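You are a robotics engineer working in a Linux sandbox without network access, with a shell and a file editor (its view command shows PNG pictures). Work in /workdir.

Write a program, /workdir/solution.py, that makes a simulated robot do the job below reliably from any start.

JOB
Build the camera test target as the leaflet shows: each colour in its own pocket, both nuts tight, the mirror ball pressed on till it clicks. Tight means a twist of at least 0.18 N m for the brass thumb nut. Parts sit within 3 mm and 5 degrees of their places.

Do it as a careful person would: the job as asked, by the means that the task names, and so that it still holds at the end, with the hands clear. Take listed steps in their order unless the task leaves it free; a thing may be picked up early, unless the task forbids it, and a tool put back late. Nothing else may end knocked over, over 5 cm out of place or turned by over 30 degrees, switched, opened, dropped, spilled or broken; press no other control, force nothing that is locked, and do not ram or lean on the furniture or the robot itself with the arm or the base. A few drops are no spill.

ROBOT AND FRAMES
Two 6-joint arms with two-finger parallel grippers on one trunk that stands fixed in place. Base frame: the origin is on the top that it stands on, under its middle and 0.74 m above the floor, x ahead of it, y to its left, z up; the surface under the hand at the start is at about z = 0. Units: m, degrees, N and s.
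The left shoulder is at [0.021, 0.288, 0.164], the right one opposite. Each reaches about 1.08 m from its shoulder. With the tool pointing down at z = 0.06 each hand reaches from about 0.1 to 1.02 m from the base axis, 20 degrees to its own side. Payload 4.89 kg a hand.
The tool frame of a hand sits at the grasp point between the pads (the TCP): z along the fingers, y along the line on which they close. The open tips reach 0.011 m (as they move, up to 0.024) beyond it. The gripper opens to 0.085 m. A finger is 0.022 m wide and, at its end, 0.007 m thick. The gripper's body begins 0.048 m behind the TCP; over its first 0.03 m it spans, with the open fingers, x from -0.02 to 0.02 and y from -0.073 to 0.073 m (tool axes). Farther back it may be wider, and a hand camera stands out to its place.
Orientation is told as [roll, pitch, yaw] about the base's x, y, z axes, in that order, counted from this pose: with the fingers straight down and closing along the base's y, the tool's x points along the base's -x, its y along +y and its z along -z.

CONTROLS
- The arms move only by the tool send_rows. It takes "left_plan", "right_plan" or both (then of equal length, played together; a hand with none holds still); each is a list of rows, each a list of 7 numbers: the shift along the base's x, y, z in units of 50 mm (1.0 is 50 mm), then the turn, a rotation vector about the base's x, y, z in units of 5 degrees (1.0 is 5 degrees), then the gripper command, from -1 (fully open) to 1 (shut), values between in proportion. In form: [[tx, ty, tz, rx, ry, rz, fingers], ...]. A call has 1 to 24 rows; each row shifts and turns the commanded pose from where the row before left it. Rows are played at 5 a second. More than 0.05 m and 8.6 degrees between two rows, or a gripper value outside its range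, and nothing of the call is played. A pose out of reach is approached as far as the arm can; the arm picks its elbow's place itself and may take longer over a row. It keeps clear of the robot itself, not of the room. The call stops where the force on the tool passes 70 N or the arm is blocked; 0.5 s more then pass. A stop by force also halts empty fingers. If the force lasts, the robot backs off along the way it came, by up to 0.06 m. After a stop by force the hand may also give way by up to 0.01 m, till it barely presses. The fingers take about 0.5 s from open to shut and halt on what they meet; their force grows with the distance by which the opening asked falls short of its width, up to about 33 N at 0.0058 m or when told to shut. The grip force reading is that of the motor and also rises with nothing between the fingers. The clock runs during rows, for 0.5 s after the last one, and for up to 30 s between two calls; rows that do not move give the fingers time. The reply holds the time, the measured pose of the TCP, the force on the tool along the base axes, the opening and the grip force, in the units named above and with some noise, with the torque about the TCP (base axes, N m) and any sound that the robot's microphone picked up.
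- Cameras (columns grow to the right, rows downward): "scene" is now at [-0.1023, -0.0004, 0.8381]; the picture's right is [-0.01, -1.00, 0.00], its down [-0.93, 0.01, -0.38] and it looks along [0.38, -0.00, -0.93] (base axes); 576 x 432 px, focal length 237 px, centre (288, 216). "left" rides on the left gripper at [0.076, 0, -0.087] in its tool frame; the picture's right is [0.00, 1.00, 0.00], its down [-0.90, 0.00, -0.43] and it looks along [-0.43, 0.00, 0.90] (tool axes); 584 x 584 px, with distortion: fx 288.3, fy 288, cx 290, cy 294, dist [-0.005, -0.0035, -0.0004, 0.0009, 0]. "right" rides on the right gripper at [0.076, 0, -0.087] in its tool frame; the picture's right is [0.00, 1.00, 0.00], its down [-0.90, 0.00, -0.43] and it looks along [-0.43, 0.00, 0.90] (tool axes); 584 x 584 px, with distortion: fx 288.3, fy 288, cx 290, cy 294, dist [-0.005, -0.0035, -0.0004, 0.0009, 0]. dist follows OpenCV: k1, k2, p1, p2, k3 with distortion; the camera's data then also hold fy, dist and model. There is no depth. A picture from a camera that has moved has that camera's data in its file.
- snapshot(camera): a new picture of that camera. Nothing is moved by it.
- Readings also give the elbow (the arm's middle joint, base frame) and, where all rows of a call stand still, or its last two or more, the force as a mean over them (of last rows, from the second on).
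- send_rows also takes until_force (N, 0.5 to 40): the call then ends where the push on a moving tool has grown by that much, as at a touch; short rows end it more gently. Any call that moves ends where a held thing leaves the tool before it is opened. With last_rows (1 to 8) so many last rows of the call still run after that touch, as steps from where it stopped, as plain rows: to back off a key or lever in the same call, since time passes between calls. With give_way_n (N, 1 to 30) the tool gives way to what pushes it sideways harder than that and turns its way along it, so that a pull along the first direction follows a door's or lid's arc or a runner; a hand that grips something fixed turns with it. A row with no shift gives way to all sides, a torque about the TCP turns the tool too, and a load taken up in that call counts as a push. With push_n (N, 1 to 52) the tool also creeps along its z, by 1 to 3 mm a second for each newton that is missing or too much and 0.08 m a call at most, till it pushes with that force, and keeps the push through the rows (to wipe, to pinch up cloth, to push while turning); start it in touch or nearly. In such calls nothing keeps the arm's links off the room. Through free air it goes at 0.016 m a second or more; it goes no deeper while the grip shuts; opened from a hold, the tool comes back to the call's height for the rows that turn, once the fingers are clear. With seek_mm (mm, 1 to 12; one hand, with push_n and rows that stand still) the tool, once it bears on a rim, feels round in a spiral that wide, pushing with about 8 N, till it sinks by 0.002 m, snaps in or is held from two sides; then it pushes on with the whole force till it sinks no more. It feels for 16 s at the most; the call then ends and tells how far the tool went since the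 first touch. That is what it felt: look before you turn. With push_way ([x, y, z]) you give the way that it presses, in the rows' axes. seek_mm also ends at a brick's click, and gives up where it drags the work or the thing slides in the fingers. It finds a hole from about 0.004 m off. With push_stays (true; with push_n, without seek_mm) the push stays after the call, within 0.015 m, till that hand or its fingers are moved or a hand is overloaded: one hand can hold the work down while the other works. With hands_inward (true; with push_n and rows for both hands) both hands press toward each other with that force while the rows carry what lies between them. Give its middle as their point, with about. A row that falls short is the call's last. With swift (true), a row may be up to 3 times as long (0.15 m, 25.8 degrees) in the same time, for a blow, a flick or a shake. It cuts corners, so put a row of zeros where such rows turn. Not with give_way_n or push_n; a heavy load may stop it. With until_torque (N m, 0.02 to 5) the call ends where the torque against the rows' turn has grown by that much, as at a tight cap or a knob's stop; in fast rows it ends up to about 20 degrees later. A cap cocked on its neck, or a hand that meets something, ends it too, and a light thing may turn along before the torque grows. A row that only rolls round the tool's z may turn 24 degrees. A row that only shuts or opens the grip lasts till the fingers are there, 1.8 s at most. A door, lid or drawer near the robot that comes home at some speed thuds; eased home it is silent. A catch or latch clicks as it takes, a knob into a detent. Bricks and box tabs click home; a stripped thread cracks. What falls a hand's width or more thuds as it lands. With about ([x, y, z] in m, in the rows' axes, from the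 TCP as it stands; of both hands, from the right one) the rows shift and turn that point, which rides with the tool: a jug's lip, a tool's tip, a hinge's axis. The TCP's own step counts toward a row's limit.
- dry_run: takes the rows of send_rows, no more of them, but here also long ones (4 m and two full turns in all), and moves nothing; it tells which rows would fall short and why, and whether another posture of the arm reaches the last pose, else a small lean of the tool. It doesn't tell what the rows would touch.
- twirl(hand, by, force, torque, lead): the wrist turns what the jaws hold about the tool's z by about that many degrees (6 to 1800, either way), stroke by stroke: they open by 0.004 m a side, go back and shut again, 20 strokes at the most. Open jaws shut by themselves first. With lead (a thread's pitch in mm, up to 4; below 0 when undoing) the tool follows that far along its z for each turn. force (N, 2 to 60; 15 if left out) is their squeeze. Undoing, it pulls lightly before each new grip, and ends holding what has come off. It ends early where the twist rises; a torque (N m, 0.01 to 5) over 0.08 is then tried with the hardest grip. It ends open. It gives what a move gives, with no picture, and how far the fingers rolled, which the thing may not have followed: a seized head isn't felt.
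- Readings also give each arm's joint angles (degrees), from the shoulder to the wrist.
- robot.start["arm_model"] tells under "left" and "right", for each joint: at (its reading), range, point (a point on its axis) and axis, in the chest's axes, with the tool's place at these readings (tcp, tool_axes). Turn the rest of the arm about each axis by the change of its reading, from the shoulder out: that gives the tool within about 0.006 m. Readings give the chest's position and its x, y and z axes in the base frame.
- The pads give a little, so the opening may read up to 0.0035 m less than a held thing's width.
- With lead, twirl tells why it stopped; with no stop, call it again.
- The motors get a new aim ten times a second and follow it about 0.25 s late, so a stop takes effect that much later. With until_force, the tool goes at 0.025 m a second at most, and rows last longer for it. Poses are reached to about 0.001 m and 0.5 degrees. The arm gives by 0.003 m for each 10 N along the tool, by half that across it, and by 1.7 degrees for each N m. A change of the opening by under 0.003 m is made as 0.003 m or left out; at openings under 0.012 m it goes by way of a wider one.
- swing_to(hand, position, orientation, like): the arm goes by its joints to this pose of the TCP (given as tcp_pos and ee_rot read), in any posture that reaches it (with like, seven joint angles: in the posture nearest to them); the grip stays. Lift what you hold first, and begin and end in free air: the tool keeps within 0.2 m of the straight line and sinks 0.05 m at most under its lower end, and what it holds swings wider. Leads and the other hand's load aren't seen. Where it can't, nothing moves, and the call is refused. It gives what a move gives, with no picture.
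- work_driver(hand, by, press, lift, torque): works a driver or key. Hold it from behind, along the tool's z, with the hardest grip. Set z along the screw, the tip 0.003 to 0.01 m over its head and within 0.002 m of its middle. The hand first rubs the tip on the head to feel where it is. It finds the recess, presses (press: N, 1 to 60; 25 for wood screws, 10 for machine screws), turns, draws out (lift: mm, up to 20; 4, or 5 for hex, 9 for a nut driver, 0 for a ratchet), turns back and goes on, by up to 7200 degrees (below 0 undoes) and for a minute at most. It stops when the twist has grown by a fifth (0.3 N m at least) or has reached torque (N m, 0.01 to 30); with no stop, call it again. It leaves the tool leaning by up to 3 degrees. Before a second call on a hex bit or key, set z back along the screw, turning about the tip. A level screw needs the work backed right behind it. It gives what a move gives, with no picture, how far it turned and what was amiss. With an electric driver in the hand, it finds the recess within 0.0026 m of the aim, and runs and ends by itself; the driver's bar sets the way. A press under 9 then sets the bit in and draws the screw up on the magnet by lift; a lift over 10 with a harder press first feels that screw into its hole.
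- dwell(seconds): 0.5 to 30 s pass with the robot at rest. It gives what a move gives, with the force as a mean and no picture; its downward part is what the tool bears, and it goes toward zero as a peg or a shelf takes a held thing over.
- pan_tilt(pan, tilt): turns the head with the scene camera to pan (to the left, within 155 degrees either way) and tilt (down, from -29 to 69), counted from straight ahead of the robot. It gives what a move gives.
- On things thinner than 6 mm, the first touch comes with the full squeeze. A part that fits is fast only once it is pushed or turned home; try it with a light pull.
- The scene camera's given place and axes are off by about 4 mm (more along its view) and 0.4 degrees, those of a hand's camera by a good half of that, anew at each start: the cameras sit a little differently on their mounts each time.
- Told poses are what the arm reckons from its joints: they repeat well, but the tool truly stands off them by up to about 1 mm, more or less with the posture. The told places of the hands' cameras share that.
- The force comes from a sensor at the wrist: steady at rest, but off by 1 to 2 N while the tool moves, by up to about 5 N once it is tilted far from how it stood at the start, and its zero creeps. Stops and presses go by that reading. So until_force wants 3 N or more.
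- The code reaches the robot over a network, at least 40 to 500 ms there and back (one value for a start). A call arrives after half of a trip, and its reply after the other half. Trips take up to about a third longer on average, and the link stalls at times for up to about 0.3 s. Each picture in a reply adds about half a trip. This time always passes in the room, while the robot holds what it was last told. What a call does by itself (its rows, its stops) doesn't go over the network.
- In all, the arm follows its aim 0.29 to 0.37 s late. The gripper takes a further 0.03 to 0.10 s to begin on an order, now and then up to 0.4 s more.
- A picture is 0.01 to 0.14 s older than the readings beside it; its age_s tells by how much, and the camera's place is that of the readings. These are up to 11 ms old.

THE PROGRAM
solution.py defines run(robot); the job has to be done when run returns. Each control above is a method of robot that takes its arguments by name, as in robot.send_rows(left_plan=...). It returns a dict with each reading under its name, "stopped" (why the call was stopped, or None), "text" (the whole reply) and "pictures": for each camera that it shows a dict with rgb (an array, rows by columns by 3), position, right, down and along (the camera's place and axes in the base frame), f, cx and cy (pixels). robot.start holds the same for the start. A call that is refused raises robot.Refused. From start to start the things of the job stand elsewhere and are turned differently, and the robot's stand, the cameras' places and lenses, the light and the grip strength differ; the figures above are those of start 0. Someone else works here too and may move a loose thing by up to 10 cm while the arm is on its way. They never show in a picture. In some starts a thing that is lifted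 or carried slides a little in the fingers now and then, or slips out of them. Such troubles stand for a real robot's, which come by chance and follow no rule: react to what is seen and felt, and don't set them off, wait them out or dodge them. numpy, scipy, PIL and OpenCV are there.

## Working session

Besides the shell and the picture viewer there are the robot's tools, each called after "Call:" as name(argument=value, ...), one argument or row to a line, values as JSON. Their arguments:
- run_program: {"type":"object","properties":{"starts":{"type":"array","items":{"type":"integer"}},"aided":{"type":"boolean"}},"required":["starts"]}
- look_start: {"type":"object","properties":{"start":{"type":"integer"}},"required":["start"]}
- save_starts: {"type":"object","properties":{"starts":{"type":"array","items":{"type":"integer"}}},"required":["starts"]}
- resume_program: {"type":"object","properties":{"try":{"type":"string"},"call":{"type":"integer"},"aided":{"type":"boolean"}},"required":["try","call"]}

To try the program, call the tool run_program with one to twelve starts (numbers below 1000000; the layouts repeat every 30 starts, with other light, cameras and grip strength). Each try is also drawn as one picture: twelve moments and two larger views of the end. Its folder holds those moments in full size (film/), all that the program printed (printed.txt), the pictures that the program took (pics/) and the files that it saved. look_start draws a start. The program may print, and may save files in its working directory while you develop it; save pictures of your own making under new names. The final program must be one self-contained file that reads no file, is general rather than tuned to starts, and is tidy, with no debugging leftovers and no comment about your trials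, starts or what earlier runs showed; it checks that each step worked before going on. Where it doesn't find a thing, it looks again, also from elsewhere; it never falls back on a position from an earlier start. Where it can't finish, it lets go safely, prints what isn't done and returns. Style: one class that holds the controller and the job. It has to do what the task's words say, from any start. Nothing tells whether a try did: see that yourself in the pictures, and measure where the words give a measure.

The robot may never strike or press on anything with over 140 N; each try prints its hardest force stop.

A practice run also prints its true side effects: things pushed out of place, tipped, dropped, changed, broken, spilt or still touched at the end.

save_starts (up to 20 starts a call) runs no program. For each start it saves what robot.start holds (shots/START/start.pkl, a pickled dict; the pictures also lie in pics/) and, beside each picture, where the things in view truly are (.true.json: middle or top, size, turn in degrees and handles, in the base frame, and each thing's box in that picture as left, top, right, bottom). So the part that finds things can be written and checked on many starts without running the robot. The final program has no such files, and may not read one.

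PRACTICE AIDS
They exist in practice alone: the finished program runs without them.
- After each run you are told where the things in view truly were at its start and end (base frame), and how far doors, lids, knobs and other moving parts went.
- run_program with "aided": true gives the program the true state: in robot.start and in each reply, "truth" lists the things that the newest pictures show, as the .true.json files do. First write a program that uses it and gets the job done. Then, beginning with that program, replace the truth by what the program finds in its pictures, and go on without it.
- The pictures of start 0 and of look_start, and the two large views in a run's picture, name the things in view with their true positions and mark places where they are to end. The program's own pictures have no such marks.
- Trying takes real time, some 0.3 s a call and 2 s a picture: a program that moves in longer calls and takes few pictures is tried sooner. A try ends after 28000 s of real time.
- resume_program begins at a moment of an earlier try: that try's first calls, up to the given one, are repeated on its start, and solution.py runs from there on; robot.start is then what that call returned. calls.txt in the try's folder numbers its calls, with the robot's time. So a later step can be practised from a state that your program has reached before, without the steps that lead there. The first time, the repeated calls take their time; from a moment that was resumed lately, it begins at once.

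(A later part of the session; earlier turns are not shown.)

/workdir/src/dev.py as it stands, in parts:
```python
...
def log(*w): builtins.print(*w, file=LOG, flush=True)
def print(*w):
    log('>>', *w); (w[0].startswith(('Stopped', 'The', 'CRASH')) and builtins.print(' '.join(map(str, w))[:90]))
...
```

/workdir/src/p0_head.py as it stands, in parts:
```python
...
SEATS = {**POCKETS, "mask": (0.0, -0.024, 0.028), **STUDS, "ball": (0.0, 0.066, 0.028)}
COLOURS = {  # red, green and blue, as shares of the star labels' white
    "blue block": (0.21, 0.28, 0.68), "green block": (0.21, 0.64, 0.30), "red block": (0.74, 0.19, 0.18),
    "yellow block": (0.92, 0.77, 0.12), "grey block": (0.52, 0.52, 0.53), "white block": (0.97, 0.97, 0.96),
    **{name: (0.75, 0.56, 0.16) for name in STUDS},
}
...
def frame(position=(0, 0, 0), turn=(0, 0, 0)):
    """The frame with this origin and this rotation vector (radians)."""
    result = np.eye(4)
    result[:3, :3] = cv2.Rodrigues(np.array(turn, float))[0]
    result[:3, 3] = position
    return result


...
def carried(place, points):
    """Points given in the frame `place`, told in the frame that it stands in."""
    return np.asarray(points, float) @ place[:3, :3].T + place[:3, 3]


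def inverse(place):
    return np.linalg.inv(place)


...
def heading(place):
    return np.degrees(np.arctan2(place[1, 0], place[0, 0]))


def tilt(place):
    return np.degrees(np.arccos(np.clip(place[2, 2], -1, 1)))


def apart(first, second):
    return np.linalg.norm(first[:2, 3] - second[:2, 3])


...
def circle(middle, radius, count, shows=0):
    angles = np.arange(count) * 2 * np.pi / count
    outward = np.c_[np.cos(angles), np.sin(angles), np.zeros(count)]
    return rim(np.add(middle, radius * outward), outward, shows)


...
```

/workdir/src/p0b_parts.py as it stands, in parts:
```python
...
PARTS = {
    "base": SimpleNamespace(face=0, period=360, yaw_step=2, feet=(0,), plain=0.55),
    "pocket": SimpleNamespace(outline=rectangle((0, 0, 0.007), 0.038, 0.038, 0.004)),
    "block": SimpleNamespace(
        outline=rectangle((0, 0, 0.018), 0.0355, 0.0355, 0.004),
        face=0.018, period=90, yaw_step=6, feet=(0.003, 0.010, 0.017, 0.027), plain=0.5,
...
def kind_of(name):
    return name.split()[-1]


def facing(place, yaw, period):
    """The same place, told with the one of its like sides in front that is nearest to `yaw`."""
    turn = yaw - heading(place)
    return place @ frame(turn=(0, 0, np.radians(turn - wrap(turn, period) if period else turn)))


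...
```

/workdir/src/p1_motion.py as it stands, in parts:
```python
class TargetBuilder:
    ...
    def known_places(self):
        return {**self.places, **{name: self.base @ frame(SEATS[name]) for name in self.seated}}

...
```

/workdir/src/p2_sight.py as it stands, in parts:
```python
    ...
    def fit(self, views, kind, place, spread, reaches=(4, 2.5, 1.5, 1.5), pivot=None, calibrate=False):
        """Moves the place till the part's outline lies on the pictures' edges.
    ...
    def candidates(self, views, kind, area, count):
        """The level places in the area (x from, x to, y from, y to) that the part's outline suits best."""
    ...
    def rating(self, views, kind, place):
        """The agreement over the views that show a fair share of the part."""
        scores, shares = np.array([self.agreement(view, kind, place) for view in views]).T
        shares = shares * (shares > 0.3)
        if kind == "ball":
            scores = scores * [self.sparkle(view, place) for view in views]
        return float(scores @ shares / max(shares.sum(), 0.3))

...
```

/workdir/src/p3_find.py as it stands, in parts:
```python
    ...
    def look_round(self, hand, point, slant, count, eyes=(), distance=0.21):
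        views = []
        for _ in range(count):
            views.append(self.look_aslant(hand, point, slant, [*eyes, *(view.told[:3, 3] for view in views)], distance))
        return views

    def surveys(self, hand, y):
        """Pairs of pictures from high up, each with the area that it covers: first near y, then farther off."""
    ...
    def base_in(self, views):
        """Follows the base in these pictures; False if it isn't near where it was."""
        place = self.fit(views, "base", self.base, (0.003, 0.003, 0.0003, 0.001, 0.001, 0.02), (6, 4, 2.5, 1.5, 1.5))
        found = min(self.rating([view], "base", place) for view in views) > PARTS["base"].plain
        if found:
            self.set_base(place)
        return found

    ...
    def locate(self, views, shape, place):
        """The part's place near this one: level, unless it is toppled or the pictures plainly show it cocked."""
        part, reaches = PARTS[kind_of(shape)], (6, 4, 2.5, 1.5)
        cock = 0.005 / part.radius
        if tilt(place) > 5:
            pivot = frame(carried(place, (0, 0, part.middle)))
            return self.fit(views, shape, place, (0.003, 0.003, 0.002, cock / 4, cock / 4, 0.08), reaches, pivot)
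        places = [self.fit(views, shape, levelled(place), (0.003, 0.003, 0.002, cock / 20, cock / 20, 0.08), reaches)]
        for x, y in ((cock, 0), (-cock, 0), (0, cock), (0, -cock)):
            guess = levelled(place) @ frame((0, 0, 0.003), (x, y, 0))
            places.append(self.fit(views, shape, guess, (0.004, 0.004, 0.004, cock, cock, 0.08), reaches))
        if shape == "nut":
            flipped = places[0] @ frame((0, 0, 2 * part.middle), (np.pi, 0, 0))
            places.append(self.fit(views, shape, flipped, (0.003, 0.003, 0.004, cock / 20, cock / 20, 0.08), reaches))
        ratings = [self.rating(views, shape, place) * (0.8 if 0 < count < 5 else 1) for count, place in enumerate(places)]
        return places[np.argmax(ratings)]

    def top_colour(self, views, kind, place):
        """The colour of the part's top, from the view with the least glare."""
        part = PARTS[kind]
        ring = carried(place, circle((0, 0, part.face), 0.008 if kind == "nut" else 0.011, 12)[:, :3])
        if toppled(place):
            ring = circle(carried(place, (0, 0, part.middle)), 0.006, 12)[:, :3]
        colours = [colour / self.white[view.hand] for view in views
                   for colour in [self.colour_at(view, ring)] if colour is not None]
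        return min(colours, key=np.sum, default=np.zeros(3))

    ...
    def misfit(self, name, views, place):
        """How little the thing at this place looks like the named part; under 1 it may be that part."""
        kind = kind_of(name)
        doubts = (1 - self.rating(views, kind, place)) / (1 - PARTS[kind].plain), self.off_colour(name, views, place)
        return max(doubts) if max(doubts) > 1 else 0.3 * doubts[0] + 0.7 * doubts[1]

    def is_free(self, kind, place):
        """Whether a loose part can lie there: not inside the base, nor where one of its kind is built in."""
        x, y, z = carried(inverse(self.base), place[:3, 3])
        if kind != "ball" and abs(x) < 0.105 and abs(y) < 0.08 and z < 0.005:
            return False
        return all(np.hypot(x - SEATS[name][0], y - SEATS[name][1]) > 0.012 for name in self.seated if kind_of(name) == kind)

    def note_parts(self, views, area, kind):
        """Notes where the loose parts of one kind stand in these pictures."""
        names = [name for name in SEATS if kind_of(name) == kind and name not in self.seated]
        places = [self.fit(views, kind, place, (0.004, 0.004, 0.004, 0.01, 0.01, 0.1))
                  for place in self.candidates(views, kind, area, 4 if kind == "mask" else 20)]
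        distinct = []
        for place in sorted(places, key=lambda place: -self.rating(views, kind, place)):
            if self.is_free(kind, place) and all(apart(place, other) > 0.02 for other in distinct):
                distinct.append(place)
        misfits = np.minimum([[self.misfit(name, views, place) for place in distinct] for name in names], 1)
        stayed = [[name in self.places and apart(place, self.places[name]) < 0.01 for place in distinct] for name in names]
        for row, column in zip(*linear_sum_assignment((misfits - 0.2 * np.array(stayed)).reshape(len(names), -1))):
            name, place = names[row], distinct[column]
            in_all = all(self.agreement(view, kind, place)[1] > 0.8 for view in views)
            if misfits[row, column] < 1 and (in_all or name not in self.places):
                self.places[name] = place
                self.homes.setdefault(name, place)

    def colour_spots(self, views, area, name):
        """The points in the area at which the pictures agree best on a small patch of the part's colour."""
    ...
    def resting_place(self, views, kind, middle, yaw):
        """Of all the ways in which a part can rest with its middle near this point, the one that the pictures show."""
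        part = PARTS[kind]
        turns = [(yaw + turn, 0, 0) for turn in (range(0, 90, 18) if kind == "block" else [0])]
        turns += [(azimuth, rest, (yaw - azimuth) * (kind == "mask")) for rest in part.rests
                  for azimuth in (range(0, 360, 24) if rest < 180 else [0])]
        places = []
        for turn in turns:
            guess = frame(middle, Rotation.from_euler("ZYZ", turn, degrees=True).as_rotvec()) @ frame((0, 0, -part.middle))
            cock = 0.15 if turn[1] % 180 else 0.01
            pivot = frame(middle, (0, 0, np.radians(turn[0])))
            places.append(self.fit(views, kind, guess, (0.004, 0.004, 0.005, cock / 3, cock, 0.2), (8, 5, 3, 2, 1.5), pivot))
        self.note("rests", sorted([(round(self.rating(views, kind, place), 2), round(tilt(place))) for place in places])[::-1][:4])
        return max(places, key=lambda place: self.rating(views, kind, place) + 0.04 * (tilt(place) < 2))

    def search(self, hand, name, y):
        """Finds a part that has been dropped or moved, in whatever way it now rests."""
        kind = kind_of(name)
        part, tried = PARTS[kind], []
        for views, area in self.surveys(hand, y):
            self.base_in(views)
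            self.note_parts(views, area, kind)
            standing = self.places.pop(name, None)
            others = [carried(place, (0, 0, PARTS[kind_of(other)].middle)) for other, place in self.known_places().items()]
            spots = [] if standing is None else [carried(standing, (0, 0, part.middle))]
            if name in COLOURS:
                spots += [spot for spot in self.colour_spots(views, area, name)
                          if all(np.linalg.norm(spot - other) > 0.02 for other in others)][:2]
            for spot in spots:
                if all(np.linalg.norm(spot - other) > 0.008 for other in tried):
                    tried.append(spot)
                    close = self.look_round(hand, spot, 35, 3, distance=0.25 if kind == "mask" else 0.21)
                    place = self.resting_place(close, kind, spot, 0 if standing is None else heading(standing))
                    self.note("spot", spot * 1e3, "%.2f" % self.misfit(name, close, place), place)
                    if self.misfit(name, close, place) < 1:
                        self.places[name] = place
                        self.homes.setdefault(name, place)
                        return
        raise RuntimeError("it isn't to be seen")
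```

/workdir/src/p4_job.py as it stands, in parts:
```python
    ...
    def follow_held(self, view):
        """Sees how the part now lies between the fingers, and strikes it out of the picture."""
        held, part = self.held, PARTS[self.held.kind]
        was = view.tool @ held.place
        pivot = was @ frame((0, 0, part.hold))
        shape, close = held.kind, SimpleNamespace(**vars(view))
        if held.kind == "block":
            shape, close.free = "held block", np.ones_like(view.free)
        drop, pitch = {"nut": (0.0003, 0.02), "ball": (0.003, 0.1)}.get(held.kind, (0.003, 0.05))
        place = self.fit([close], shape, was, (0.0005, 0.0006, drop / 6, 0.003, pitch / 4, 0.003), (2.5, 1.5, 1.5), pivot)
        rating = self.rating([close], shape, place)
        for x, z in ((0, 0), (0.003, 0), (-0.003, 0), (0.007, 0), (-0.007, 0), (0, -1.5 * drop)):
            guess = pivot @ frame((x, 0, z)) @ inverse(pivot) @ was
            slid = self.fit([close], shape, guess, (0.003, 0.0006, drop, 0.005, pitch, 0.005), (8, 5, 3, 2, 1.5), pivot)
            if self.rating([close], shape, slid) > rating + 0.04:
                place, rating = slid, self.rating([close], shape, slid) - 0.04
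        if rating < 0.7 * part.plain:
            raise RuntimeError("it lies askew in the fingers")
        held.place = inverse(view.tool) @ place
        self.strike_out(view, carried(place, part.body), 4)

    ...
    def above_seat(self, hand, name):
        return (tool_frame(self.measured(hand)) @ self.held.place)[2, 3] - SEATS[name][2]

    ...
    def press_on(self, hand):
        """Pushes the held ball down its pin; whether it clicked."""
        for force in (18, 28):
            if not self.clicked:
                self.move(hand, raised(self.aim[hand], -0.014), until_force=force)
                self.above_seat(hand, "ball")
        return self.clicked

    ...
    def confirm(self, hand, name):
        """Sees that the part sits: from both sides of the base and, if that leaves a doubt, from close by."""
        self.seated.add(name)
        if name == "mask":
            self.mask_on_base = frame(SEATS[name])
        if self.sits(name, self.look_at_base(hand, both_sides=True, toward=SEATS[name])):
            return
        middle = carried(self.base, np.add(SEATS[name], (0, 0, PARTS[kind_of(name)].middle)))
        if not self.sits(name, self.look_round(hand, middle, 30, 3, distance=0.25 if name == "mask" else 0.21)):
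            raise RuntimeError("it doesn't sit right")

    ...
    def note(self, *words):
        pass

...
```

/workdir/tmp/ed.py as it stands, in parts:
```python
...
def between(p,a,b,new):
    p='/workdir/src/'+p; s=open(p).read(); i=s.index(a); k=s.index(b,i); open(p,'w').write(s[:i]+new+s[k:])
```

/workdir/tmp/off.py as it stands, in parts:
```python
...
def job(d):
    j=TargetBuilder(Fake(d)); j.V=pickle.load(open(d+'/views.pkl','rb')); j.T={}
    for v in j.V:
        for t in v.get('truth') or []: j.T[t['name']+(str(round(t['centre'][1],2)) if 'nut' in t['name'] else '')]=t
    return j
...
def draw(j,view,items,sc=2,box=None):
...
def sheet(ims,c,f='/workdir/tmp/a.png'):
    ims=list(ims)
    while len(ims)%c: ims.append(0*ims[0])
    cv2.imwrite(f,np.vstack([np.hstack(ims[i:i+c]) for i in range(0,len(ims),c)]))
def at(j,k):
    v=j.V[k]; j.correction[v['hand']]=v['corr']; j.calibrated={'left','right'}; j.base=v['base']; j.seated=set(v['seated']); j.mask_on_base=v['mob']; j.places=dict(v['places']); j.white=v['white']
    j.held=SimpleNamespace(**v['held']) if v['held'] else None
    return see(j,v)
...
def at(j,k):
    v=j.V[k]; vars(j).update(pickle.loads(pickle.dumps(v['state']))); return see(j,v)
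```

Call:
run_program(
  starts=[8,9,10,11],
  aided=true,
)

```text
start 8: the program ran to its end; ended at 893 s after 681 calls; force stops 0; side effects: none; picture: runs/024_start8/film.png
truly, at the start (base frame, m): target base middle [0.252, -0.025, 0.02], turned 172.0 degrees; red block middle [0.26, -0.3, 0.013], turned -96.0 degrees; green block middle [0.333, -0.383, 0.013], turned -96.0 degrees; blue block middle [0.268, -0.224, 0.013], turned -96.0 degrees; white block middle [0.34, -0.308, 0.013], turned -96.0 degrees; grey block middle [0.253, -0.375, 0.013], turned -96.0 degrees; yellow block middle [0.347, -0.232, 0.013], turned -96.0 degrees; window mask middle [0.348, 0.265, 0.025], turned -90.0 degrees; brass thumb nut middle [0.246, 0.34, 0.012], turned -90.0 degrees; brass thumb nut middle [0.246, 0.27, 0.012], turned -90.0 degrees; mirror ball middle [0.242, 0.195, 0.035], turned -90.0 degrees; target leaflet middle [0.59, -0.042, 0.133], turned -87.0 degrees; yellow t-shirt middle [0.568, -0.42, 0.036], its own corners (two of the hem, then the upper outer ends) [[0.489, -0.425, 0.005], [0.561, -0.417, 0.005], [0.617, -0.519, 0.005], [0.513, -0.344, 0.005]], the middle of its top edge [0.652, -0.443, 0.009], 20% lying open; blue washing tub middle [0.565, -0.43, 0.043], turned -90.0 degrees; block tray middle [0.3, -0.304, 0.006], turned -96.0 degrees; mask tray middle [0.31, 0.265, 0.008], turned -90.0 degrees
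truly, at the end (base frame, m): target base middle [0.251, -0.024, 0.02], turned 172.0 degrees; red block middle [0.306, -0.037, 0.019], turned -8.0 degrees; green block middle [0.251, -0.028, 0.019], turned -99.0 degrees; blue block middle [0.196, -0.02, 0.019], turned -98.0 degrees; white block middle [0.314, 0.019, 0.019], turned -98.0 degrees; grey block middle [0.259, 0.028, 0.019], turned -9.0 degrees; yellow block middle [0.204, 0.036, 0.019], turned -98.0 degrees; window mask middle [0.254, 0.0, 0.038], turned -8.0 degrees; brass thumb nut middle [0.358, -0.015, 0.046], turned -83.0 degrees; brass thumb nut middle [0.152, 0.015, 0.046], turned -105.0 degrees; mirror ball middle [0.242, -0.089, 0.059], turned -96.0 degrees; yellow t-shirt middle [0.568, -0.42, 0.036], its own corners (two of the hem, then the upper outer ends) [[0.489, -0.425, 0.005], [0.561, -0.417, 0.005], [0.617, -0.519, 0.005], [0.513, -0.344, 0.005]], the middle of its top edge [0.652, -0.443, 0.009], 20% lying open; blue washing tub middle [0.565, -0.43, 0.043], turned -90.0 degrees; folded blue t-shirt middle [0.585, 0.436, 0.031], turned -89.0 degrees; block tray middle [0.3, -0.304, 0.006], turned -95.0 degrees
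The camera test target is built.

start 9: the program ran to its end; ended at 912 s after 716 calls; force stops 0; side effects: none; picture: runs/024_start9/film.png
truly, at the start (base frame, m): target base middle [0.248, 0.027, 0.02], turned 94.0 degrees; red block middle [0.266, -0.274, 0.013], turned -23.0 degrees; green block middle [0.35, -0.331, 0.013], turned -90.0 degrees; blue block middle [0.27, -0.179, 0.013], turned -90.0 degrees; white block middle [0.363, -0.229, 0.013], turned -175.0 degrees; grey block middle [0.27, -0.331, 0.013], turned -90.0 degrees; yellow block middle [0.35, -0.179, 0.013], turned -90.0 degrees; window mask middle [0.348, 0.315, 0.025], turned -90.0 degrees; brass thumb nut middle [0.246, 0.39, 0.012], turned -90.0 degrees; brass thumb nut middle [0.246, 0.32, 0.012], turned -90.0 degrees; mirror ball middle [0.242, 0.245, 0.035], turned -90.0 degrees; yellow t-shirt middle [0.568, -0.37, 0.036], its own corners (two of the hem, then the upper outer ends) [[0.489, -0.375, 0.005], [0.561, -0.367, 0.005], [0.617, -0.469, 0.005], [0.513, -0.294, 0.005]], the middle of its top edge [0.652, -0.393, 0.009], 20% lying open; blue washing tub middle [0.565, -0.38, 0.043], turned -90.0 degrees; folded blue t-shirt middle [0.585, 0.486, 0.031], turned -89.0 degrees; target leaflet middle [0.592, 0.019, 0.133], turned -93.0 degrees; folded red t-shirt middle [0.595, 0.49, 0.01], turned -91.0 degrees
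truly, at the end (base frame, m): target base middle [0.248, 0.027, 0.02], turned 94.0 degrees; red block middle [0.248, -0.029, 0.019], turned -176.0 degrees; green block middle [0.244, 0.027, 0.019], turned -86.0 degrees; blue block middle [0.24, 0.083, 0.019], turned -86.0 degrees; white block middle [0.304, -0.026, 0.019], turned -176.0 degrees; grey block middle [0.3, 0.03, 0.019], turned -176.0 degrees; yellow block middle [0.297, 0.087, 0.019], turned -176.0 degrees; window mask middle [0.321, 0.208, 0.035], turned -88.0 degrees; brass thumb nut middle [0.246, 0.32, 0.012], turned -90.0 degrees; mirror ball middle [0.242, 0.245, 0.035], turned -90.0 degrees; folded blue t-shirt middle [0.585, 0.486, 0.031], turned -89.0 degrees; mask tray middle [0.31, 0.315, 0.008], turned -90.0 degrees; folded red t-shirt middle [0.595, 0.49, 0.01], turned -91.0 degrees; yellow t-shirt middle [0.568, -0.37, 0.036], its own corners (two of the hem, then the upper outer ends) [[0.489, -0.375, 0.005], [0.561, -0.367, 0.005], [0.617, -0.469, 0.005], [0.513, -0.294, 0.005]], the middle of its top edge [0.652, -0.393, 0.009], 20% lying open
Stopped: the mask isn't in its place. Not done: the mask laid on, both nuts tight, the mir

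start 10: the program ran to its end; ended at 859 s after 677 calls; force stops 0; side effects: none; picture: runs/024_start10/film.png
truly, at the start (base frame, m): target base middle [0.264, -0.022, 0.02], turned -96.0 degrees; red block middle [0.266, -0.287, 0.013], turned 110.0 degrees; green block middle [0.359, -0.381, 0.013], turned -92.0 degrees; blue block middle [0.285, -0.226, 0.013], turned -92.0 degrees; white block middle [0.362, -0.305, 0.013], turned -92.0 degrees; grey block middle [0.279, -0.378, 0.013], turned -92.0 degrees; yellow block middle [0.365, -0.229, 0.013], turned -92.0 degrees; window mask middle [0.316, 0.262, 0.025], turned -99.0 degrees; brass thumb nut middle [0.227, 0.352, 0.012], turned -99.0 degrees; brass thumb nut middle [0.216, 0.283, 0.012], turned -99.0 degrees; mirror ball middle [0.2, 0.21, 0.035], turned -99.0 degrees; target leaflet middle [0.607, 0.025, 0.133], turned -91.0 degrees; yellow t-shirt middle [0.568, -0.42, 0.036], its own corners (two of the hem, then the upper outer ends) [[0.489, -0.425, 0.005], [0.561, -0.417, 0.005], [0.617, -0.519, 0.005], [0.513, -0.344, 0.005]], the middle of its top edge [0.652, -0.443, 0.009], 20% lying open; blue washing tub middle [0.565, -0.43, 0.043], turned -90.0 degrees; folded blue t-shirt middle [0.585, 0.436, 0.031], turned -89.0 degrees; mask tray middle [0.278, 0.268, 0.008], turned -99.0 degrees
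truly, at the end (base frame, m): target base middle [0.264, -0.022, 0.02], turned -96.0 degrees; red block middle [0.274, 0.034, 0.019], turned 173.0 degrees; green block middle [0.268, -0.022, 0.019], turned -97.0 degrees; blue block middle [0.262, -0.078, 0.019], turned -96.0 degrees; white block middle [0.219, 0.039, 0.019], turned -96.0 degrees; grey block middle [0.213, -0.016, 0.019], turned 173.0 degrees; yellow block middle [0.207, -0.072, 0.019], turned -96.0 degrees; window mask middle [0.297, 0.187, 0.033], turned -98.0 degrees; brass thumb nut middle [0.216, 0.283, 0.012], turned -99.0 degrees; mirror ball middle [0.2, 0.21, 0.035], turned -99.0 degrees; yellow t-shirt middle [0.568, -0.42, 0.036], its own corners (two of the hem, then the upper outer ends) [[0.489, -0.425, 0.005], [0.561, -0.417, 0.005], [0.617, -0.519, 0.005], [0.513, -0.344, 0.005]], the middle of its top edge [0.652, -0.443, 0.009], 20% lying open; blue washing tub middle [0.565, -0.43, 0.043], turned -90.0 degrees; folded blue t-shirt middle [0.585, 0.436, 0.031], turned -89.0 degrees; block tray middle [0.322, -0.303, 0.006], turned -92.0 degrees
Stopped: the mask isn't in its place. Not done: the mask laid on, both nuts tight, the mir

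start 11: the program ran to its end; ended at 1528 s after 2373 calls; force stops 0; side effects: none; picture: runs/024_start11/film.png
truly, at the start (base frame, m): target base middle [0.256, 0.031, 0.02], turned -91.0 degrees; red block middle [0.21, -0.263, 0.013], turned -89.0 degrees; green block middle [0.29, -0.338, 0.013], turned -89.0 degrees; blue block middle [0.209, -0.187, 0.013], turned -89.0 degrees; white block middle [0.266, -0.263, 0.013], turned -78.0 degrees; grey block middle [0.21, -0.339, 0.013], turned -89.0 degrees; yellow block middle [0.289, -0.186, 0.013], turned -89.0 degrees; window mask middle [0.298, 0.315, 0.025], turned -90.0 degrees; brass thumb nut middle [0.196, 0.39, 0.012], turned -90.0 degrees; brass thumb nut middle [0.196, 0.32, 0.012], turned -90.0 degrees; mirror ball middle [0.192, 0.245, 0.035], turned -90.0 degrees; target leaflet middle [0.481, 0.024, 0.133], turned -90.0 degrees; yellow t-shirt middle [0.518, -0.371, 0.036], its own corners (two of the hem, then the upper outer ends) [[0.439, -0.375, 0.005], [0.511, -0.367, 0.005], [0.567, -0.469, 0.005], [0.463, -0.294, 0.005]], the middle of its top edge [0.602, -0.394, 0.009], 20% lying open; blue washing tub middle [0.515, -0.38, 0.043], turned -90.0 degrees; mask tray middle [0.26, 0.315, 0.008], turned -90.0 degrees; folded blue t-shirt middle [0.535, 0.485, 0.031], turned -89.0 degrees
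truly, at the end (base frame, m): target base middle [0.256, 0.031, 0.02], turned -91.0 degrees; folded blue t-shirt middle [0.535, 0.485, 0.031], turned -89.0 degrees; folded red t-shirt middle [0.545, 0.489, 0.01], turned -91.0 degrees; yellow t-shirt middle [0.518, -0.371, 0.036], its own corners (two of the hem, then the upper outer ends) [[0.439, -0.375, 0.005], [0.511, -0.367, 0.005], [0.567, -0.469, 0.005], [0.463, -0.294, 0.005]], the middle of its top edge [0.602, -0.394, 0.009], 20% lying open; blue washing tub middle [0.515, -0.38, 0.043], turned -90.0 degrees; mask tray middle [0.26, 0.315, 0.008], turned -90.0 degrees
Stopped: the second nut isn't in its place. Not done: both nuts tight, the mirror ball pre
```

```bash
cd /workdir; cat > tmp/ev.sh <<'E'
for d in "$@"; do echo == $d; grep "^>>\|DROP\|spot\|Error\|False" $d/log.txt | sed 's/  */ /g; s/stopped in row [0-9]* ([a-z]* hand): //; s/; the comm.*//; s/the hand stopped on its way//; s/ [0-9]*s v/ v/' | grep -v "(dropped)" | cut -c1-140 | head -${N:-24}; done
E
sh tmp/ev.sh runs/024_*
```

```text
== runs/024_start10
 [145 v28] DROP red block [275.4 -44.9 136.5] T(281 -163 f-1 y-93 t146)
 [165 v33] spot [ 281.8 -160.8 13.8] 0.23 [ 281.7 -166.7 8.3 86.8 32.8] az 88 T(281 -163 f-1 y-93 t146)
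>> grey block: it isn't where it was
 [260 v51] spot [ 366. -350.4 11.7] 0.22 [ 366.1 -350.3 3.5 -97. 1.4] az -165 T(366 -351 f4 y-97 t0)
 [279 v54] DROP grey block [250.4 -98.4 135.6] T(281 -164 f10 y-143 t9)
 [299 v59] spot [ 282.1 -163.5 22.1] 0.26 [ 281.9 -161.9 13. -52.2 7.8] az -97 T(281 -164 f10 y-143 t9)
 [357 v68] DROP white block [ 299. -151.1 135.3] T(333 -237 f4 y-91 t0)
 [377 v73] spot [ 333.5 -235.8 12.4] 0.08 [ 333.8 -235.9 3.5 -91. 1.7] az -171 T(333 -237 f4 y-91 t0)
 [437 v83] DROP mask [273.6 101.9 156.8] T(297 187 f4 y-98 t10)
>> mask: it isn't to be seen
>> mask: it isn't to be seen
>> mask: it isn't to be seen
>> mask: it isn't to be seen
>> mask: it isn't to be seen
>> mask: it isn't to be seen
>> mask: it isn't to be seen
>> mask: it isn't to be seen
>> mask: it isn't to be seen
>> Stopped: the mask isn't in its place. Not done: the mask laid on, both nuts tight, the mirror ball pressed on.
== runs/024_start11
 [145 v28] DROP red block [254.2 -1.4 137.1] T(188 -106 f0 y-3 t0)
 [165 v33] spot [ 187.9 -104.8 15.5] 0.51 [ 186.9 -107.2 -0.6 -3.2 0.2] az 165 T(188 -106 f0 y-3 t0)
 [244 v46] DROP grey block [ 218.3 -257.1 137.1] T(205 -325 f4 y-88 t0)
 [264 v51] spot [ 204.5 -325.3 14.1] 0.29 [ 204.6 -325.5 3.9 2.6 1.3] az 36 T(205 -325 f4 y-88 t0)
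 [313 v59] DROP white block [222.8 -0.3 136.2] T(215 -161 f4 y80 t180)
 [333 v64] spot [ 214.6 -161.9 13.9] 0.70 [ 214.2 -162.4 3.6 170. 1.5] az 86 T(215 -161 f4 y80 t180)
 [392 v74] DROP mask [240.3 70.4 155.5] T(263 144 f14 y-94 t5)
 [413 v79] spot [262.4 143. 26.9] 0.24 [262.7 143.4 25.1 86.1 5.2] az 67 T(263 144 f14 y-94 t5)
>> first nut: it lies askew in the fingers
 [487 v92] spot [194.9 390.8 14.6] 0.20 [195.2 391.2 3.5 0. 0.3] az -179 T(195 391 f4 y-83 t0)
 [538 v100] DROP second nut [238.1 -74.3 154.5] T(188 7 f32 y-107 t180)
 [558 v105] spot [187. 7. 36.] 0.18 [187.8 7.3 47.9 180. 180. ] az -137 T(188 7 f32 y-107 t180)
>> second nut: it has to be set upright first
 [625 v113] spot [ 464. -322.7 13. ] 1.53 [ 474.3 -331.2 11. -41.9 90.7] az 133 T(234 136 f38 y-84 t0)
>> second nut: no place to look from
 [845 v120] spot [ 464. -322.7 13. ] 1.56 [ 460.2 -315.6 6.2 -67.2 54.8] az -67 T(234 136 f38 y-84 t0)
>> second nut: no place to look from
 [1056 v127] spot [ 464. -322.7 13. ] 1.51 [ 458. -317.2 5.2 -50.9 53.7] az -51 T(234 136 f38 y-84 t0)
>> second nut: no place to look from
 [1277 v134] spot [ 464. -322.7 13. ] 1.48 [ 459.1 -316.8 5.5 -52.5 53.7] az -53 T(234 136 f38 y-84 t0)
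 [1297 v137] spot [196. 335.3 8. ] 1.45 [199.9 323.8 6.4 107.3 63.9] az 105 T(199 322 f-1 y-75 t90)
>> second nut: no place to look from
 [1532 v146] spot [ 464. -322.7 13. ] 1.52 [ 459.2 -316.7 5.9 -51.8 54.1] az -52 T(234 136 f38 y-84 t0)
>> second nut: no place to look from
== runs/024_start8
 [145 v28] DROP red block [309.5 -37. 137.1] T(287 -157 f-1 y81 t155)
 [165 v33] spot [ 288.1 -153.8 7.3] 0.20 [ 286. -159.6 6.2 81.4 23.7] az 82 T(287 -157 f-1 y81 t155)
 [254 v47] DROP grey block [264.2 -18.6 137.1] T(227 -151 f-1 y83 t155)
 [274 v52] spot [ 227.1 -147. 9.9] 0.18 [ 226.4 -154. 5.7 82.7 23.1] az 84 T(227 -151 f-1 y83 t155)
 [323 v60] DROP white block [ 326.6 -143.8 135.6] T(328 -216 f4 y-96 t0)
 [343 v65] spot [ 327.8 -215.1 12.2] 0.11 [ 327.8 -215.3 3.1 -5.9 1.2] az 145 T(328 -216 f4 y-96 t0)
 [402 v75] DROP mask [279.2 72.6 156. ] T(272 73 f11 y-26 t8)
 [422 v80] spot [271.9 72. 28.9] 0.20 [271.9 71.6 26.8 153.5 8.5] az 95 T(272 73 f11 y-26 t8)
 [502 v93] DROP second nut [255.4 269.4 154.4] T(247 270 f4 y-90 t0)
 [522 v98] spot [246.5 269.4 16.3] 0.13 [247.1 269.6 4.1 0. 0.2] az -177 T(247 270 f4 y-90 t0)
 [576 v107] DROP ball [240.6 113.7 166.3] T(233 267 f-12 y-11 t78)
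 [596 v112] spot [236.1 277.5 23.2] 0.12 [223.2 237.9 14.7 71.1 77.6] az 71 T(233 267 f-12 y-11 t78)
>> ball: it has to be set upright first
 [642 v120] spot [243.6 255.8 23.9] 0.15 [ 276.4 280.9 14.7 -141.5 78.2] az -141 T(252 262 f-8 y131 t78)
>> The camera test target is built.
== runs/024_start9
 [145 v28] DROP red block [254. -58. 137.6] T(252 -117 f-1 y-59 t27)
 [165 v33] spot [ 252.9 -117.3 13.7] 0.37 [ 252.3 -119.9 9.1 120.4 24.9] az 93 T(252 -117 f-1 y-59 t27)
>> red block: it lies askew in the fingers
 [206 v41] spot [ 269.8 -176.1 12.2] 0.34 [ 270.1 -175.8 3.1 1.3 0.5] az 141 T(270 -177 f4 y-179 t0)
>> grey block: it isn't where it was
 [296 v58] spot [ 358.3 -348.1 12.6] 0.20 [ 359.1 -347.8 3.3 -1. 0.4] az 152 T(359 -349 f4 y-91 t0)
 [316 v61] DROP grey block [319.9 -94.7 135.2] T(334 -181 f4 y-89 t0)
 [336 v66] spot [ 333.6 -180.6 12.9] 0.38 [ 334.7 -180.6 3. 91.4 1.7] az 163 T(334 -181 f4 y-89 t0)
 [366 v71] sits grey block False [-0.5 0.4 -1.1 -0. 0. -0.3] r0.44 T(300 30 f10 y-176 t0)
 [397 v77] DROP white block [304.3 -24.3 117.5] T(317 -71 f17 y-177 t0)
 [417 v82] spot [316.7 -70.5 25.9] 0.23 [317.1 -70.6 16. 2.3 1.6] az 140 T(317 -71 f17 y-177 t0)
 [476 v92] DROP mask [293.9 111.9 158.4] T(321 208 f4 y-88 t10)
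>> mask: it isn't to be seen
>> mask: it isn't to be seen
>> mask: it isn't to be seen
>> mask: it isn't to be seen
>> mask: it isn't to be seen
>> mask: it isn't to be seen
>> mask: it isn't to be seen
>> mask: it isn't to be seen
>> mask: it isn't to be seen
>> Stopped: the mask isn't in its place. Not done: the mask laid on, both nuts tight, the mirror ball pressed on.
```

```bash
cd /workdir; grep -B3 "askew" runs/024_start11/log.txt runs/024_start9/log.txt | sed 's/  */ /g' | cut -d- -f2- | cut -c1-160; cat > tmp/t13.py <<'E'
exec(open('/workdir/tmp/off.py').read())
TargetBuilder.note=lambda s,*w: print(*w)
ims=[]
j=job('runs/024_start11'); V=[at(j,k) for k in (135,136,137)]
p=j.resting_place(V,'nut',np.array([196,335.3,8])/1e3,0); ims+=[draw(j,v,[('nut',p)],3,150) for v in V]
v=at(j,87); ims.append(draw(j,v,[('nut',v.tool@j.held.place)],3,150))
j=job('runs/024_start9'); v=at(j,36); ims.append(draw(j,v,[('held block',v.tool@j.held.place)],2,150))
V=[at(j,k) for k in (70,71)]; ims+=[draw(j,v,[('sunk block',j.base@frame(SEATS['grey block']))],3,150) for v in V]
j=job('runs/024_start11'); v=at(j,64); ims.append(draw(j,v,[('block',frame((.2142,-.1624,.0036),(0,0,np.radians(170))))],3,150))
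sheet(ims,4)
E
python3 tmp/t13.py
```

```text
 [443 556s v84] sits mask True [ 0. 0.1 0. 0. -0. -0.1] r0.90 T(233 32 f28 y-91 t0)
 [456 571s v86] picked first nut left [197. 394.6 3.3 -4.5 0.4] pose [ 29.8 -14.9] 0.0241
 [460 575s v87] held [0. 0. 0. 0. 0. 0.] r0.16 [234.3 136. 59.3 -15. 0.1] T(235 136 f60 y-83 t2)
runs/024_start11/log.txt:>> first nut: it lies askew in the fingers
-
 [165 190s v33] spot [ 252.9 -117.3 13.7] 0.37 [ 252.3 -119.9 9.1 120.4 24.9] az 93 T(252 -117 f-1 y-59 t27)
 [178 208s v35] picked red block right [ 252. -119.6 10. 120.4 25.2] pose [ 10.1 115.4] 0.0371
 [182 214s v36] held [0. 0. 0. 0. 0. 0.] r0.19 [248.4 -28.4 34.8 3.9 0. ] T(247 -28 f31 y-173 t11)
runs/024_start9/log.txt:>> red block: it lies askew in the fingers
rests [(0.21, 63), (0.19, 64), (0.16, 40), (0.15, 94)]
```

View /workdir/tmp/a.png

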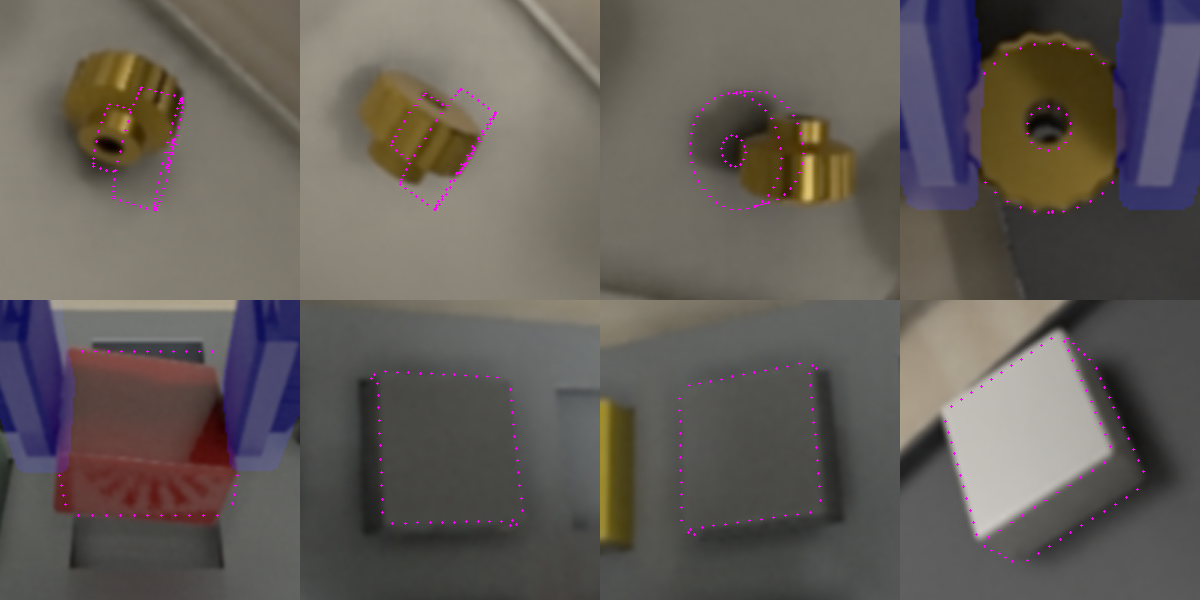

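```bash
cd /workdir; cat > tmp/t13.py <<'E'
exec(open('/workdir/tmp/off.py').read())
rows=[]
for d in sorted(glob.glob('runs/01[68]_*')+glob.glob('runs/02[34]_*')):
    j=job(d)
    for k,v in enumerate(j.V):
        if v['held'] and v['held']['kind']=='nut' and v['pose'][2]>.055 and v['gap']>.02 and 'state' in v and np.linalg.norm(v['pose'][:2]-v['base'][:2,3])<.13:
            view=at(j,k); was=view.tool@j.held.place; pivot=was@frame((0,0,.011)); out=[]
            T=min([t for t in v['truth'] if 'nut' in t['name']],key=lambda t:np.linalg.norm(t['centre'][:2]-was[:2,3]))
            for R in (.0123,.0127):
                NUT_RADIUS=R
                ps=[j.fit([view],'nut',pivot@frame((x,0,0))@inverse(pivot)@was,(.003,.0006,.0003,.005,.02,.005),(8,5,3,2,1.5),pivot) for x in (0,.003,-.003)]
                p=max(ps,key=lambda p:j.rating([view],'nut',p)); e=view.tool[:3,:3].T@(carried(p,(0,0,.008))-T['centre'])*1e3
                out+= [j.rating([view],'nut',p),e[0],e[1]]
            rows.append(out+[v['pose'][4],(was[2,3]-T['foot_top_z'][0])*1e3])
rows=np.array(rows); print(len(rows)); print(rows[np.argsort(rows[:,0])][:8]); print(rows.mean(0),rows.std(0))
E
python3 tmp/t13.py
```

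```text
87
[[ 0.32 -0.72  0.09  0.42 -0.54  0.06 30.3  -0.68]
 [ 0.37 -0.84 -0.28  0.39 -0.64 -0.14 30.   -1.22]
 [ 0.45 -0.62  0.47  0.47 -0.12  0.36 24.5   1.29]
 [ 0.46  0.23 -0.41  0.42  0.07 -0.54 25.1   0.79]
 [ 0.47 -2.81 -0.38  0.43 -3.02 -0.45 25.1  -3.6 ]
 [ 0.47 -0.77  0.58  0.42  0.06  0.41 25.1   2.25]
 [ 0.49 -1.29 -0.01  0.47 -0.53 -0.34 25.4   2.63]
 [ 0.5  -0.27  0.44  0.46 -0.41  0.43  0.1   7.93]]
[ 0.59 -0.56 -0.01  0.54 -0.29 -0.04 25.1   0.2 ] [0.06 0.77 0.43 0.06 0.74 0.42 2.89 1.31]
```

```bash
cd /workdir; sed -n '/DROP ball/,$p' runs/024_start8/log.txt | grep -v "rests\|found\|  base" | sed 's/  */ /g' | cut -c1-150; cat > tmp/t13.py <<'E'
exec(open('/workdir/tmp/off.py').read())
TargetBuilder.note=lambda s,*w: print(*w)
def xyz(p): return np.r_[p[:3, 3] * 1e3, heading(p), tilt(p)]
ims=[]
for d,k in (('runs/024_start9',93),('runs/024_start10',84)):
    j=job(d); V=[at(j,k),at(j,k+1)]; area=(0.07,j.rear+.08,-.15,.5)
    for sub in (V,V[:1],V[1:]):
        t=time.time(); C=j.candidates(sub,'mask',area,2); print(len(sub),[xyz(c).round().tolist() for c in C],time.time()-t)
        for c in C[:1]:
            p=j.resting_place(V,'mask',carried(c,(0,0,.002)),heading(c)); print('   ',xyz(p),j.rating(V,'mask',p),time.time()-t)
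    ims+=[draw(j,v,[('mask',p)],1) for v in V[1:]]
sheet(ims,2)
E
python3 tmp/t13.py
```

```text
 [576 740s v107] DROP ball [240.6 113.7 166.3] T(233 267 f-12 y-11 t78)
>> ball: the hand stopped on its way (dropped)
 [596 766s v112] spot [236.1 277.5 23.2] 0.12 [223.2 237.9 14.7 71.1 77.6] az 71 T(233 267 f-12 y-11 t78)
 [617 793s v115] picked ball left [223.3 237.8 14.8 71.2 77.9] pose [ 17.8 -108.9] 0.0384
>> ball: it has to be set upright first
 [642 832s v120] spot [243.6 255.8 23.9] 0.15 [ 276.4 280.9 14.7 -141.5 78.2] az -141 T(252 262 f-8 y131 t78)
 [660 860s v123] picked ball left [ 276.2 281.2 15. -141.6 78.6] pose [ 61.9 -141.9] 0.0391
 [665 869s v124] held [ 1.3 -0.6 -0.4 -0.2 0.6 0. ] r0.75 [243.1 -89.2 54.7 -15.1 0.9] T(243 -88 f55 y-97 t1)
 [668 874s v124] above 1.4 err [ 0.2 -0.6 1.1 0.2 -0.1 0.3] F [0.6, -1.3, 1.9]
 HEARD 669 ['heard: snap']
 [669 876s v124] above -0.3 err [ 1.1 -1.1 -0.6 0.3 -0.5 0.3] F [3.5, -1.9, 0.3]
 [679 886s v126] sits ball True [-0.4 1. -1.2 0.1 0. 0. ] r0.53 T(242 -89 f28 y-96 t0)
>> The camera test target is built.
2 [[324.0, 207.0, 13.0, 94.0, 0.0], [216.0, 26.0, 13.0, 94.0, 0.0]] 4.0591044425964355
rests [(0.7, 10), (0.7, 10), (0.69, 10), (0.69, 10)]
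    [320.56 206.73  24.06  91.75   9.62] 0.6956867583447455 4.578583002090454
1 [[322.0, 206.0, 13.0, 92.0, 0.0], [220.0, 30.0, 36.0, 94.0, 0.0]] 3.9062304496765137
rests [(0.7, 10), (0.69, 10), (0.69, 10), (0.69, 10)]
    [320.54 206.72  24.07  91.78   9.69] 0.6953265118404036 4.384438991546631
1 [[327.0, 215.0, 2.0, 92.0, 0.0], [216.0, 26.0, 13.0, 94.0, 0.0]] 3.8044209480285645
rests [(0.7, 10), (0.7, 10), (0.69, 10), (0.69, 10)]
    [320.6  206.77  23.88  91.82   9.74] 0.6956679774391761 4.275484085083008
2 [[297.0, 185.0, 26.0, 82.0, 0.0], [240.0, -18.0, 26.0, 84.0, 0.0]] 3.932223081588745
rests [(0.81, 10), (0.81, 10), (0.81, 10), (0.81, 10)]
    [296.77 185.15  23.66  81.85   9.58] 0.8093503651651839 4.383197546005249
1 [[295.0, 185.0, 26.0, 84.0, 0.0], [241.0, -13.0, 36.0, 84.0, 0.0]] 4.079811334609985
rests [(0.81, 10), (0.81, 10), (0.81, 10), (0.81, 10)]
    [296.77 185.15  23.66  81.85   9.58] 0.8095697701011523 4.646560192108154
1 [[300.0, 191.0, 13.0, 82.0, 0.0], [235.0, -18.0, 26.0, 84.0, 0.0]] 4.396848678588867
rests [(0.81, 10), (0.81, 10), (0.81, 10), (0.81, 10)]
    [296.8  185.17  23.55  81.86   9.56] 0.8095579280432155 4.904152154922485
```

View /workdir/tmp/a.png

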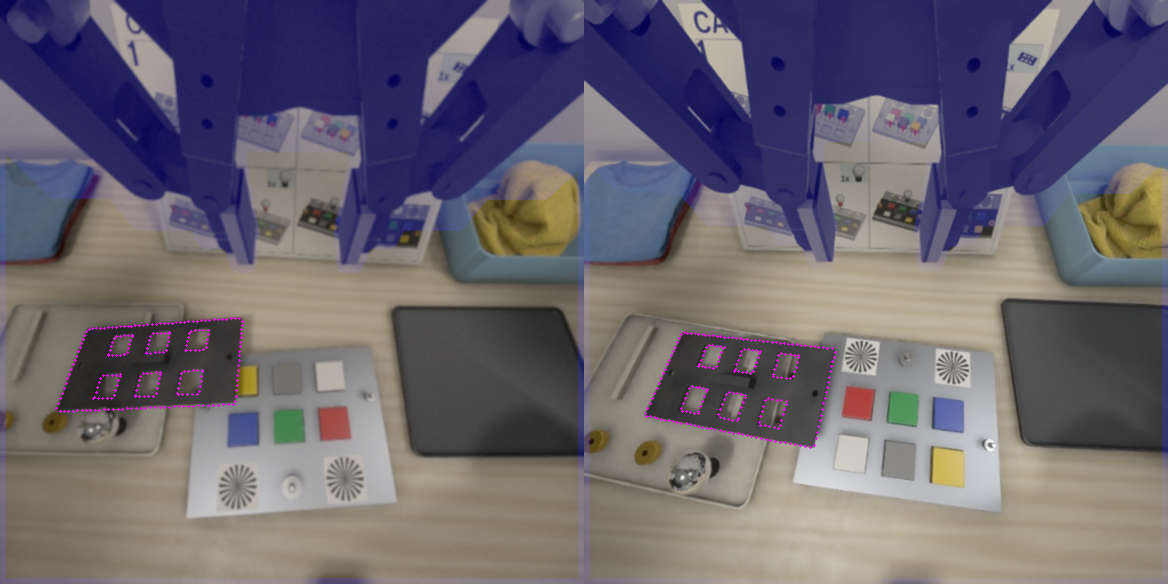

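```bash
cd /workdir; python3 - <<'E'
exec(open('/workdir/tmp/ed.py').read())
between('p3_find.py','    def note_parts(','        misfits = ','''    def sightings(self, views, area, kind):
        """The free places in the area at which the pictures show the most of an upright part of this kind."""
        places = [self.fit(views, kind, place, (0.004, 0.004, 0.004, 0.01, 0.01, 0.1))
                  for place in self.candidates(views, kind, area, 4 if kind == "mask" else 20)]
        distinct = []
        for place in sorted(places, key=lambda place: -self.rating(views, kind, place)):
            if self.is_free(kind, place) and all(apart(place, other) > 0.02 for other in distinct):
                distinct.append(place)
        return distinct

    def note_parts(self, views, area, kind):
        """Notes where the loose parts of one kind stand in these pictures."""
        names = [name for name in SEATS if kind_of(name) == kind and name not in self.seated]
        distinct = self.sightings(views, area, kind)
''')
s=open('src/p3_find.py').read(); i=s.index('    def search(')
s=s[:i]+'''    def suspects(self, views, area, name):
        """The places in the area at which the part may rest, likeliest first."""
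        kind = kind_of(name)
        others = [middle_of(kind_of(other), place) for other, place in self.known_places().items()]

        def is_new(point):
            return all(np.linalg.norm(point - other) > 0.015 for other in others)

        sighted = sorted(self.sightings(views, area, kind), key=lambda place: self.misfit(name, views, place))
        guesses = [(middle_of(kind, place), heading(place)) for place in sighted if is_new(middle_of(kind, place))][:3]
        if name in COLOURS:
            guesses += [(spot, 0) for spot in self.colour_spots(views, area, name) if is_new(spot)][:4]
        places = [self.resting_place(views, kind, *guess) for guess in guesses]
        return sorted((place for place in places if is_new(middle_of(kind, place))),
                      key=lambda place: self.misfit(name, views, place))

    def examine(self, hand, name, spot):
        """Looks at the spot from three sides, and notes the part's place if it rests near there."""
        try:
            views = self.look_round(hand, spot, 35, 3, distance=0.25 if name == "mask" else 0.21)
        except RuntimeError as trouble:
            print(f"{name}: {trouble}")
            return
        for place in self.suspects(views, np.repeat(spot[:2], 2) + [-0.03, 0.03, -0.03, 0.03], name)[:1]:
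            self.note("spot", spot * 1e3, "%.2f" % self.misfit(name, views, place), place)
            if self.misfit(name, views, place) < 1:
                self.places[name] = place
                self.homes.setdefault(name, place)

    def search(self, hand, name, y):
        """Finds a part that has been dropped or moved, in whatever way it now rests."""
        kind, tried = kind_of(name), []
        for views, area in self.surveys(hand, y):
            self.base_in(views)
            self.note_parts(views, area, kind)
            self.places.pop(name, None)
            for place in self.suspects(views, area, name)[:2]:
                spot = middle_of(kind, place)
                if all(np.linalg.norm(spot - other) > 0.01 for other in tried):
                    tried.append(spot)
                    self.examine(hand, name, spot)
                    if name in self.places:
                        return
        raise RuntimeError("it isn't to be seen within reach")

'''
open('src/p3_find.py','w').write(s)
sub('p3_find.py','''        self.note("rests", sorted([(round(self.rating(views, kind, place), 2), round(tilt(place))) for place in places])[::-1][:4])
''','')
sub('p0b_parts.py','def facing(','''def middle_of(kind, place):
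    return carried(place, (0, 0, PARTS[kind].middle))


def facing(''')
sub('p3_find.py','pivot = frame(carried(place, (0, 0, part.middle)))','pivot = frame(middle_of(kind_of(shape), place))')
sub('p3_find.py','circle(carried(place, (0, 0, part.middle)), 0.006, 12)','circle(middle_of(kind, place), 0.006, 12)')
sub('p4_job.py','middle = carried(self.base, np.add(SEATS[name], (0, 0, PARTS[kind_of(name)].middle)))','middle = middle_of(kind_of(name), self.base @ frame(SEATS[name]))')
sub('p4_job.py','if rating < 0.7 * part.plain:','if rating < (0.5 if held.kind == "nut" else 0.7) * part.plain:')
sub('p4_job.py','''                self.above_seat(hand, "ball")
''','')
E
cat > tmp/t17.py <<'E'
exec(open('/workdir/tmp/off.py').read())
def xyz(p): return np.r_[p[:3, 3] * 1e3, heading(p), tilt(p)].round().astype(int)
for d,k,name in (('024_start9',93,'mask'),('024_start10',84,'mask'),('024_start11',107,'second nut'),('024_start8',108,'ball'),('024_start8',116,'ball'),('024_start8',29,'red block'),('024_start8',48,'grey block'),('024_start10',55,'grey block'),('024_start11',101,'second nut'),('023_start3',41,'second nut')):
    j=job('runs/'+d)
    while j.V[k]['pose'][2]<.28: k+=1
    V=[at(j,k),at(j,k+1)]; m=(j.V[k]['pose'][1]+j.V[k+1]['pose'][1])/2; area=(0.07,j.rear+.08,m-.33,m+.33); t=time.time()
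    j.note_parts(V,area,kind_of(name)); j.places.pop(name,None); S=j.suspects(V,area,name)
    print(d,name,[(xyz(p).tolist(),round(float(j.misfit(name,V,p)),2)) for p in S[:3]],'%.0fs'%(time.time()-t))
j=job('runs/024_start11'); V=[at(j,k) for k in (135,136,137)]; S=j.suspects(V,(.166,.226,.305,.365),'second nut'); print([(xyz(p).tolist(),round(float(j.misfit(name,V,p)),2)) for p in S[:3]])
E
python3 tmp/t17.py
```

```text
024_start9 mask [([321, 207, 24, 92, 10], 0.2), ([319, 262, 18, 92, 10], 1.4), ([216, 26, 16, 93, 0], 1.59)] 11s
024_start10 mask [([297, 185, 24, 82, 10], 0.13), ([289, 130, 32, 82, 8], 1.22), ([300, 212, 22, 82, 6], 1.41)] 11s
024_start11 second nut [([208, 317, 22, 26, 91], 0.25), ([203, 336, 9, -167, 88], 1.04), ([203, -22, 37, 179, 94], 1.1)] 5s
024_start8 ball [([223, 241, 6, 69, 66], 0.15), ([170, -85, 37, 48, 39], 1.02), ([140, -32, 19, 79, 84], 1.03)] 5s
024_start8 ball [([275, 281, 15, -153, 75], 0.09), ([297, -105, 85, -88, 108], 0.28), ([202, -81, 43, 116, 53], 0.29)] 4s
024_start8 red block [([288, -160, 7, 80, 25], 0.2), ([287, -160, 8, 80, 26], 0.2), ([258, 29, 10, 172, 0], 1.11)] 7s
024_start8 grey block [([226, -154, 6, 83, 23], 0.22), ([307, 216, 34, -72, 73], 1.13), ([230, -129, 36, 82, 0], 1.14)] 7s
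024_start10 grey block [([281, -162, 14, -53, 8], 0.25), ([261, 162, -2, 86, 68], 1.02), ([272, 14, 19, 84, 20], 1.23)] 7s
024_start11 second nut [([187, 7, 48, -180, 180], 0.12), ([187, 7, 48, -180, 180], 0.12), ([454, -401, 5, 1, 59], 1.25)] 6s
023_start3 second nut [([244, 278, 18, -140, 90], 0.28), ([242, 270, 2, 0, 0], 0.3), ([393, 4, 10, 121, 35], 1.09)] 5s
[([207, 325, 16, 31, 90], 0.25), ([207, 325, 16, -167, 90], 0.25)]
```

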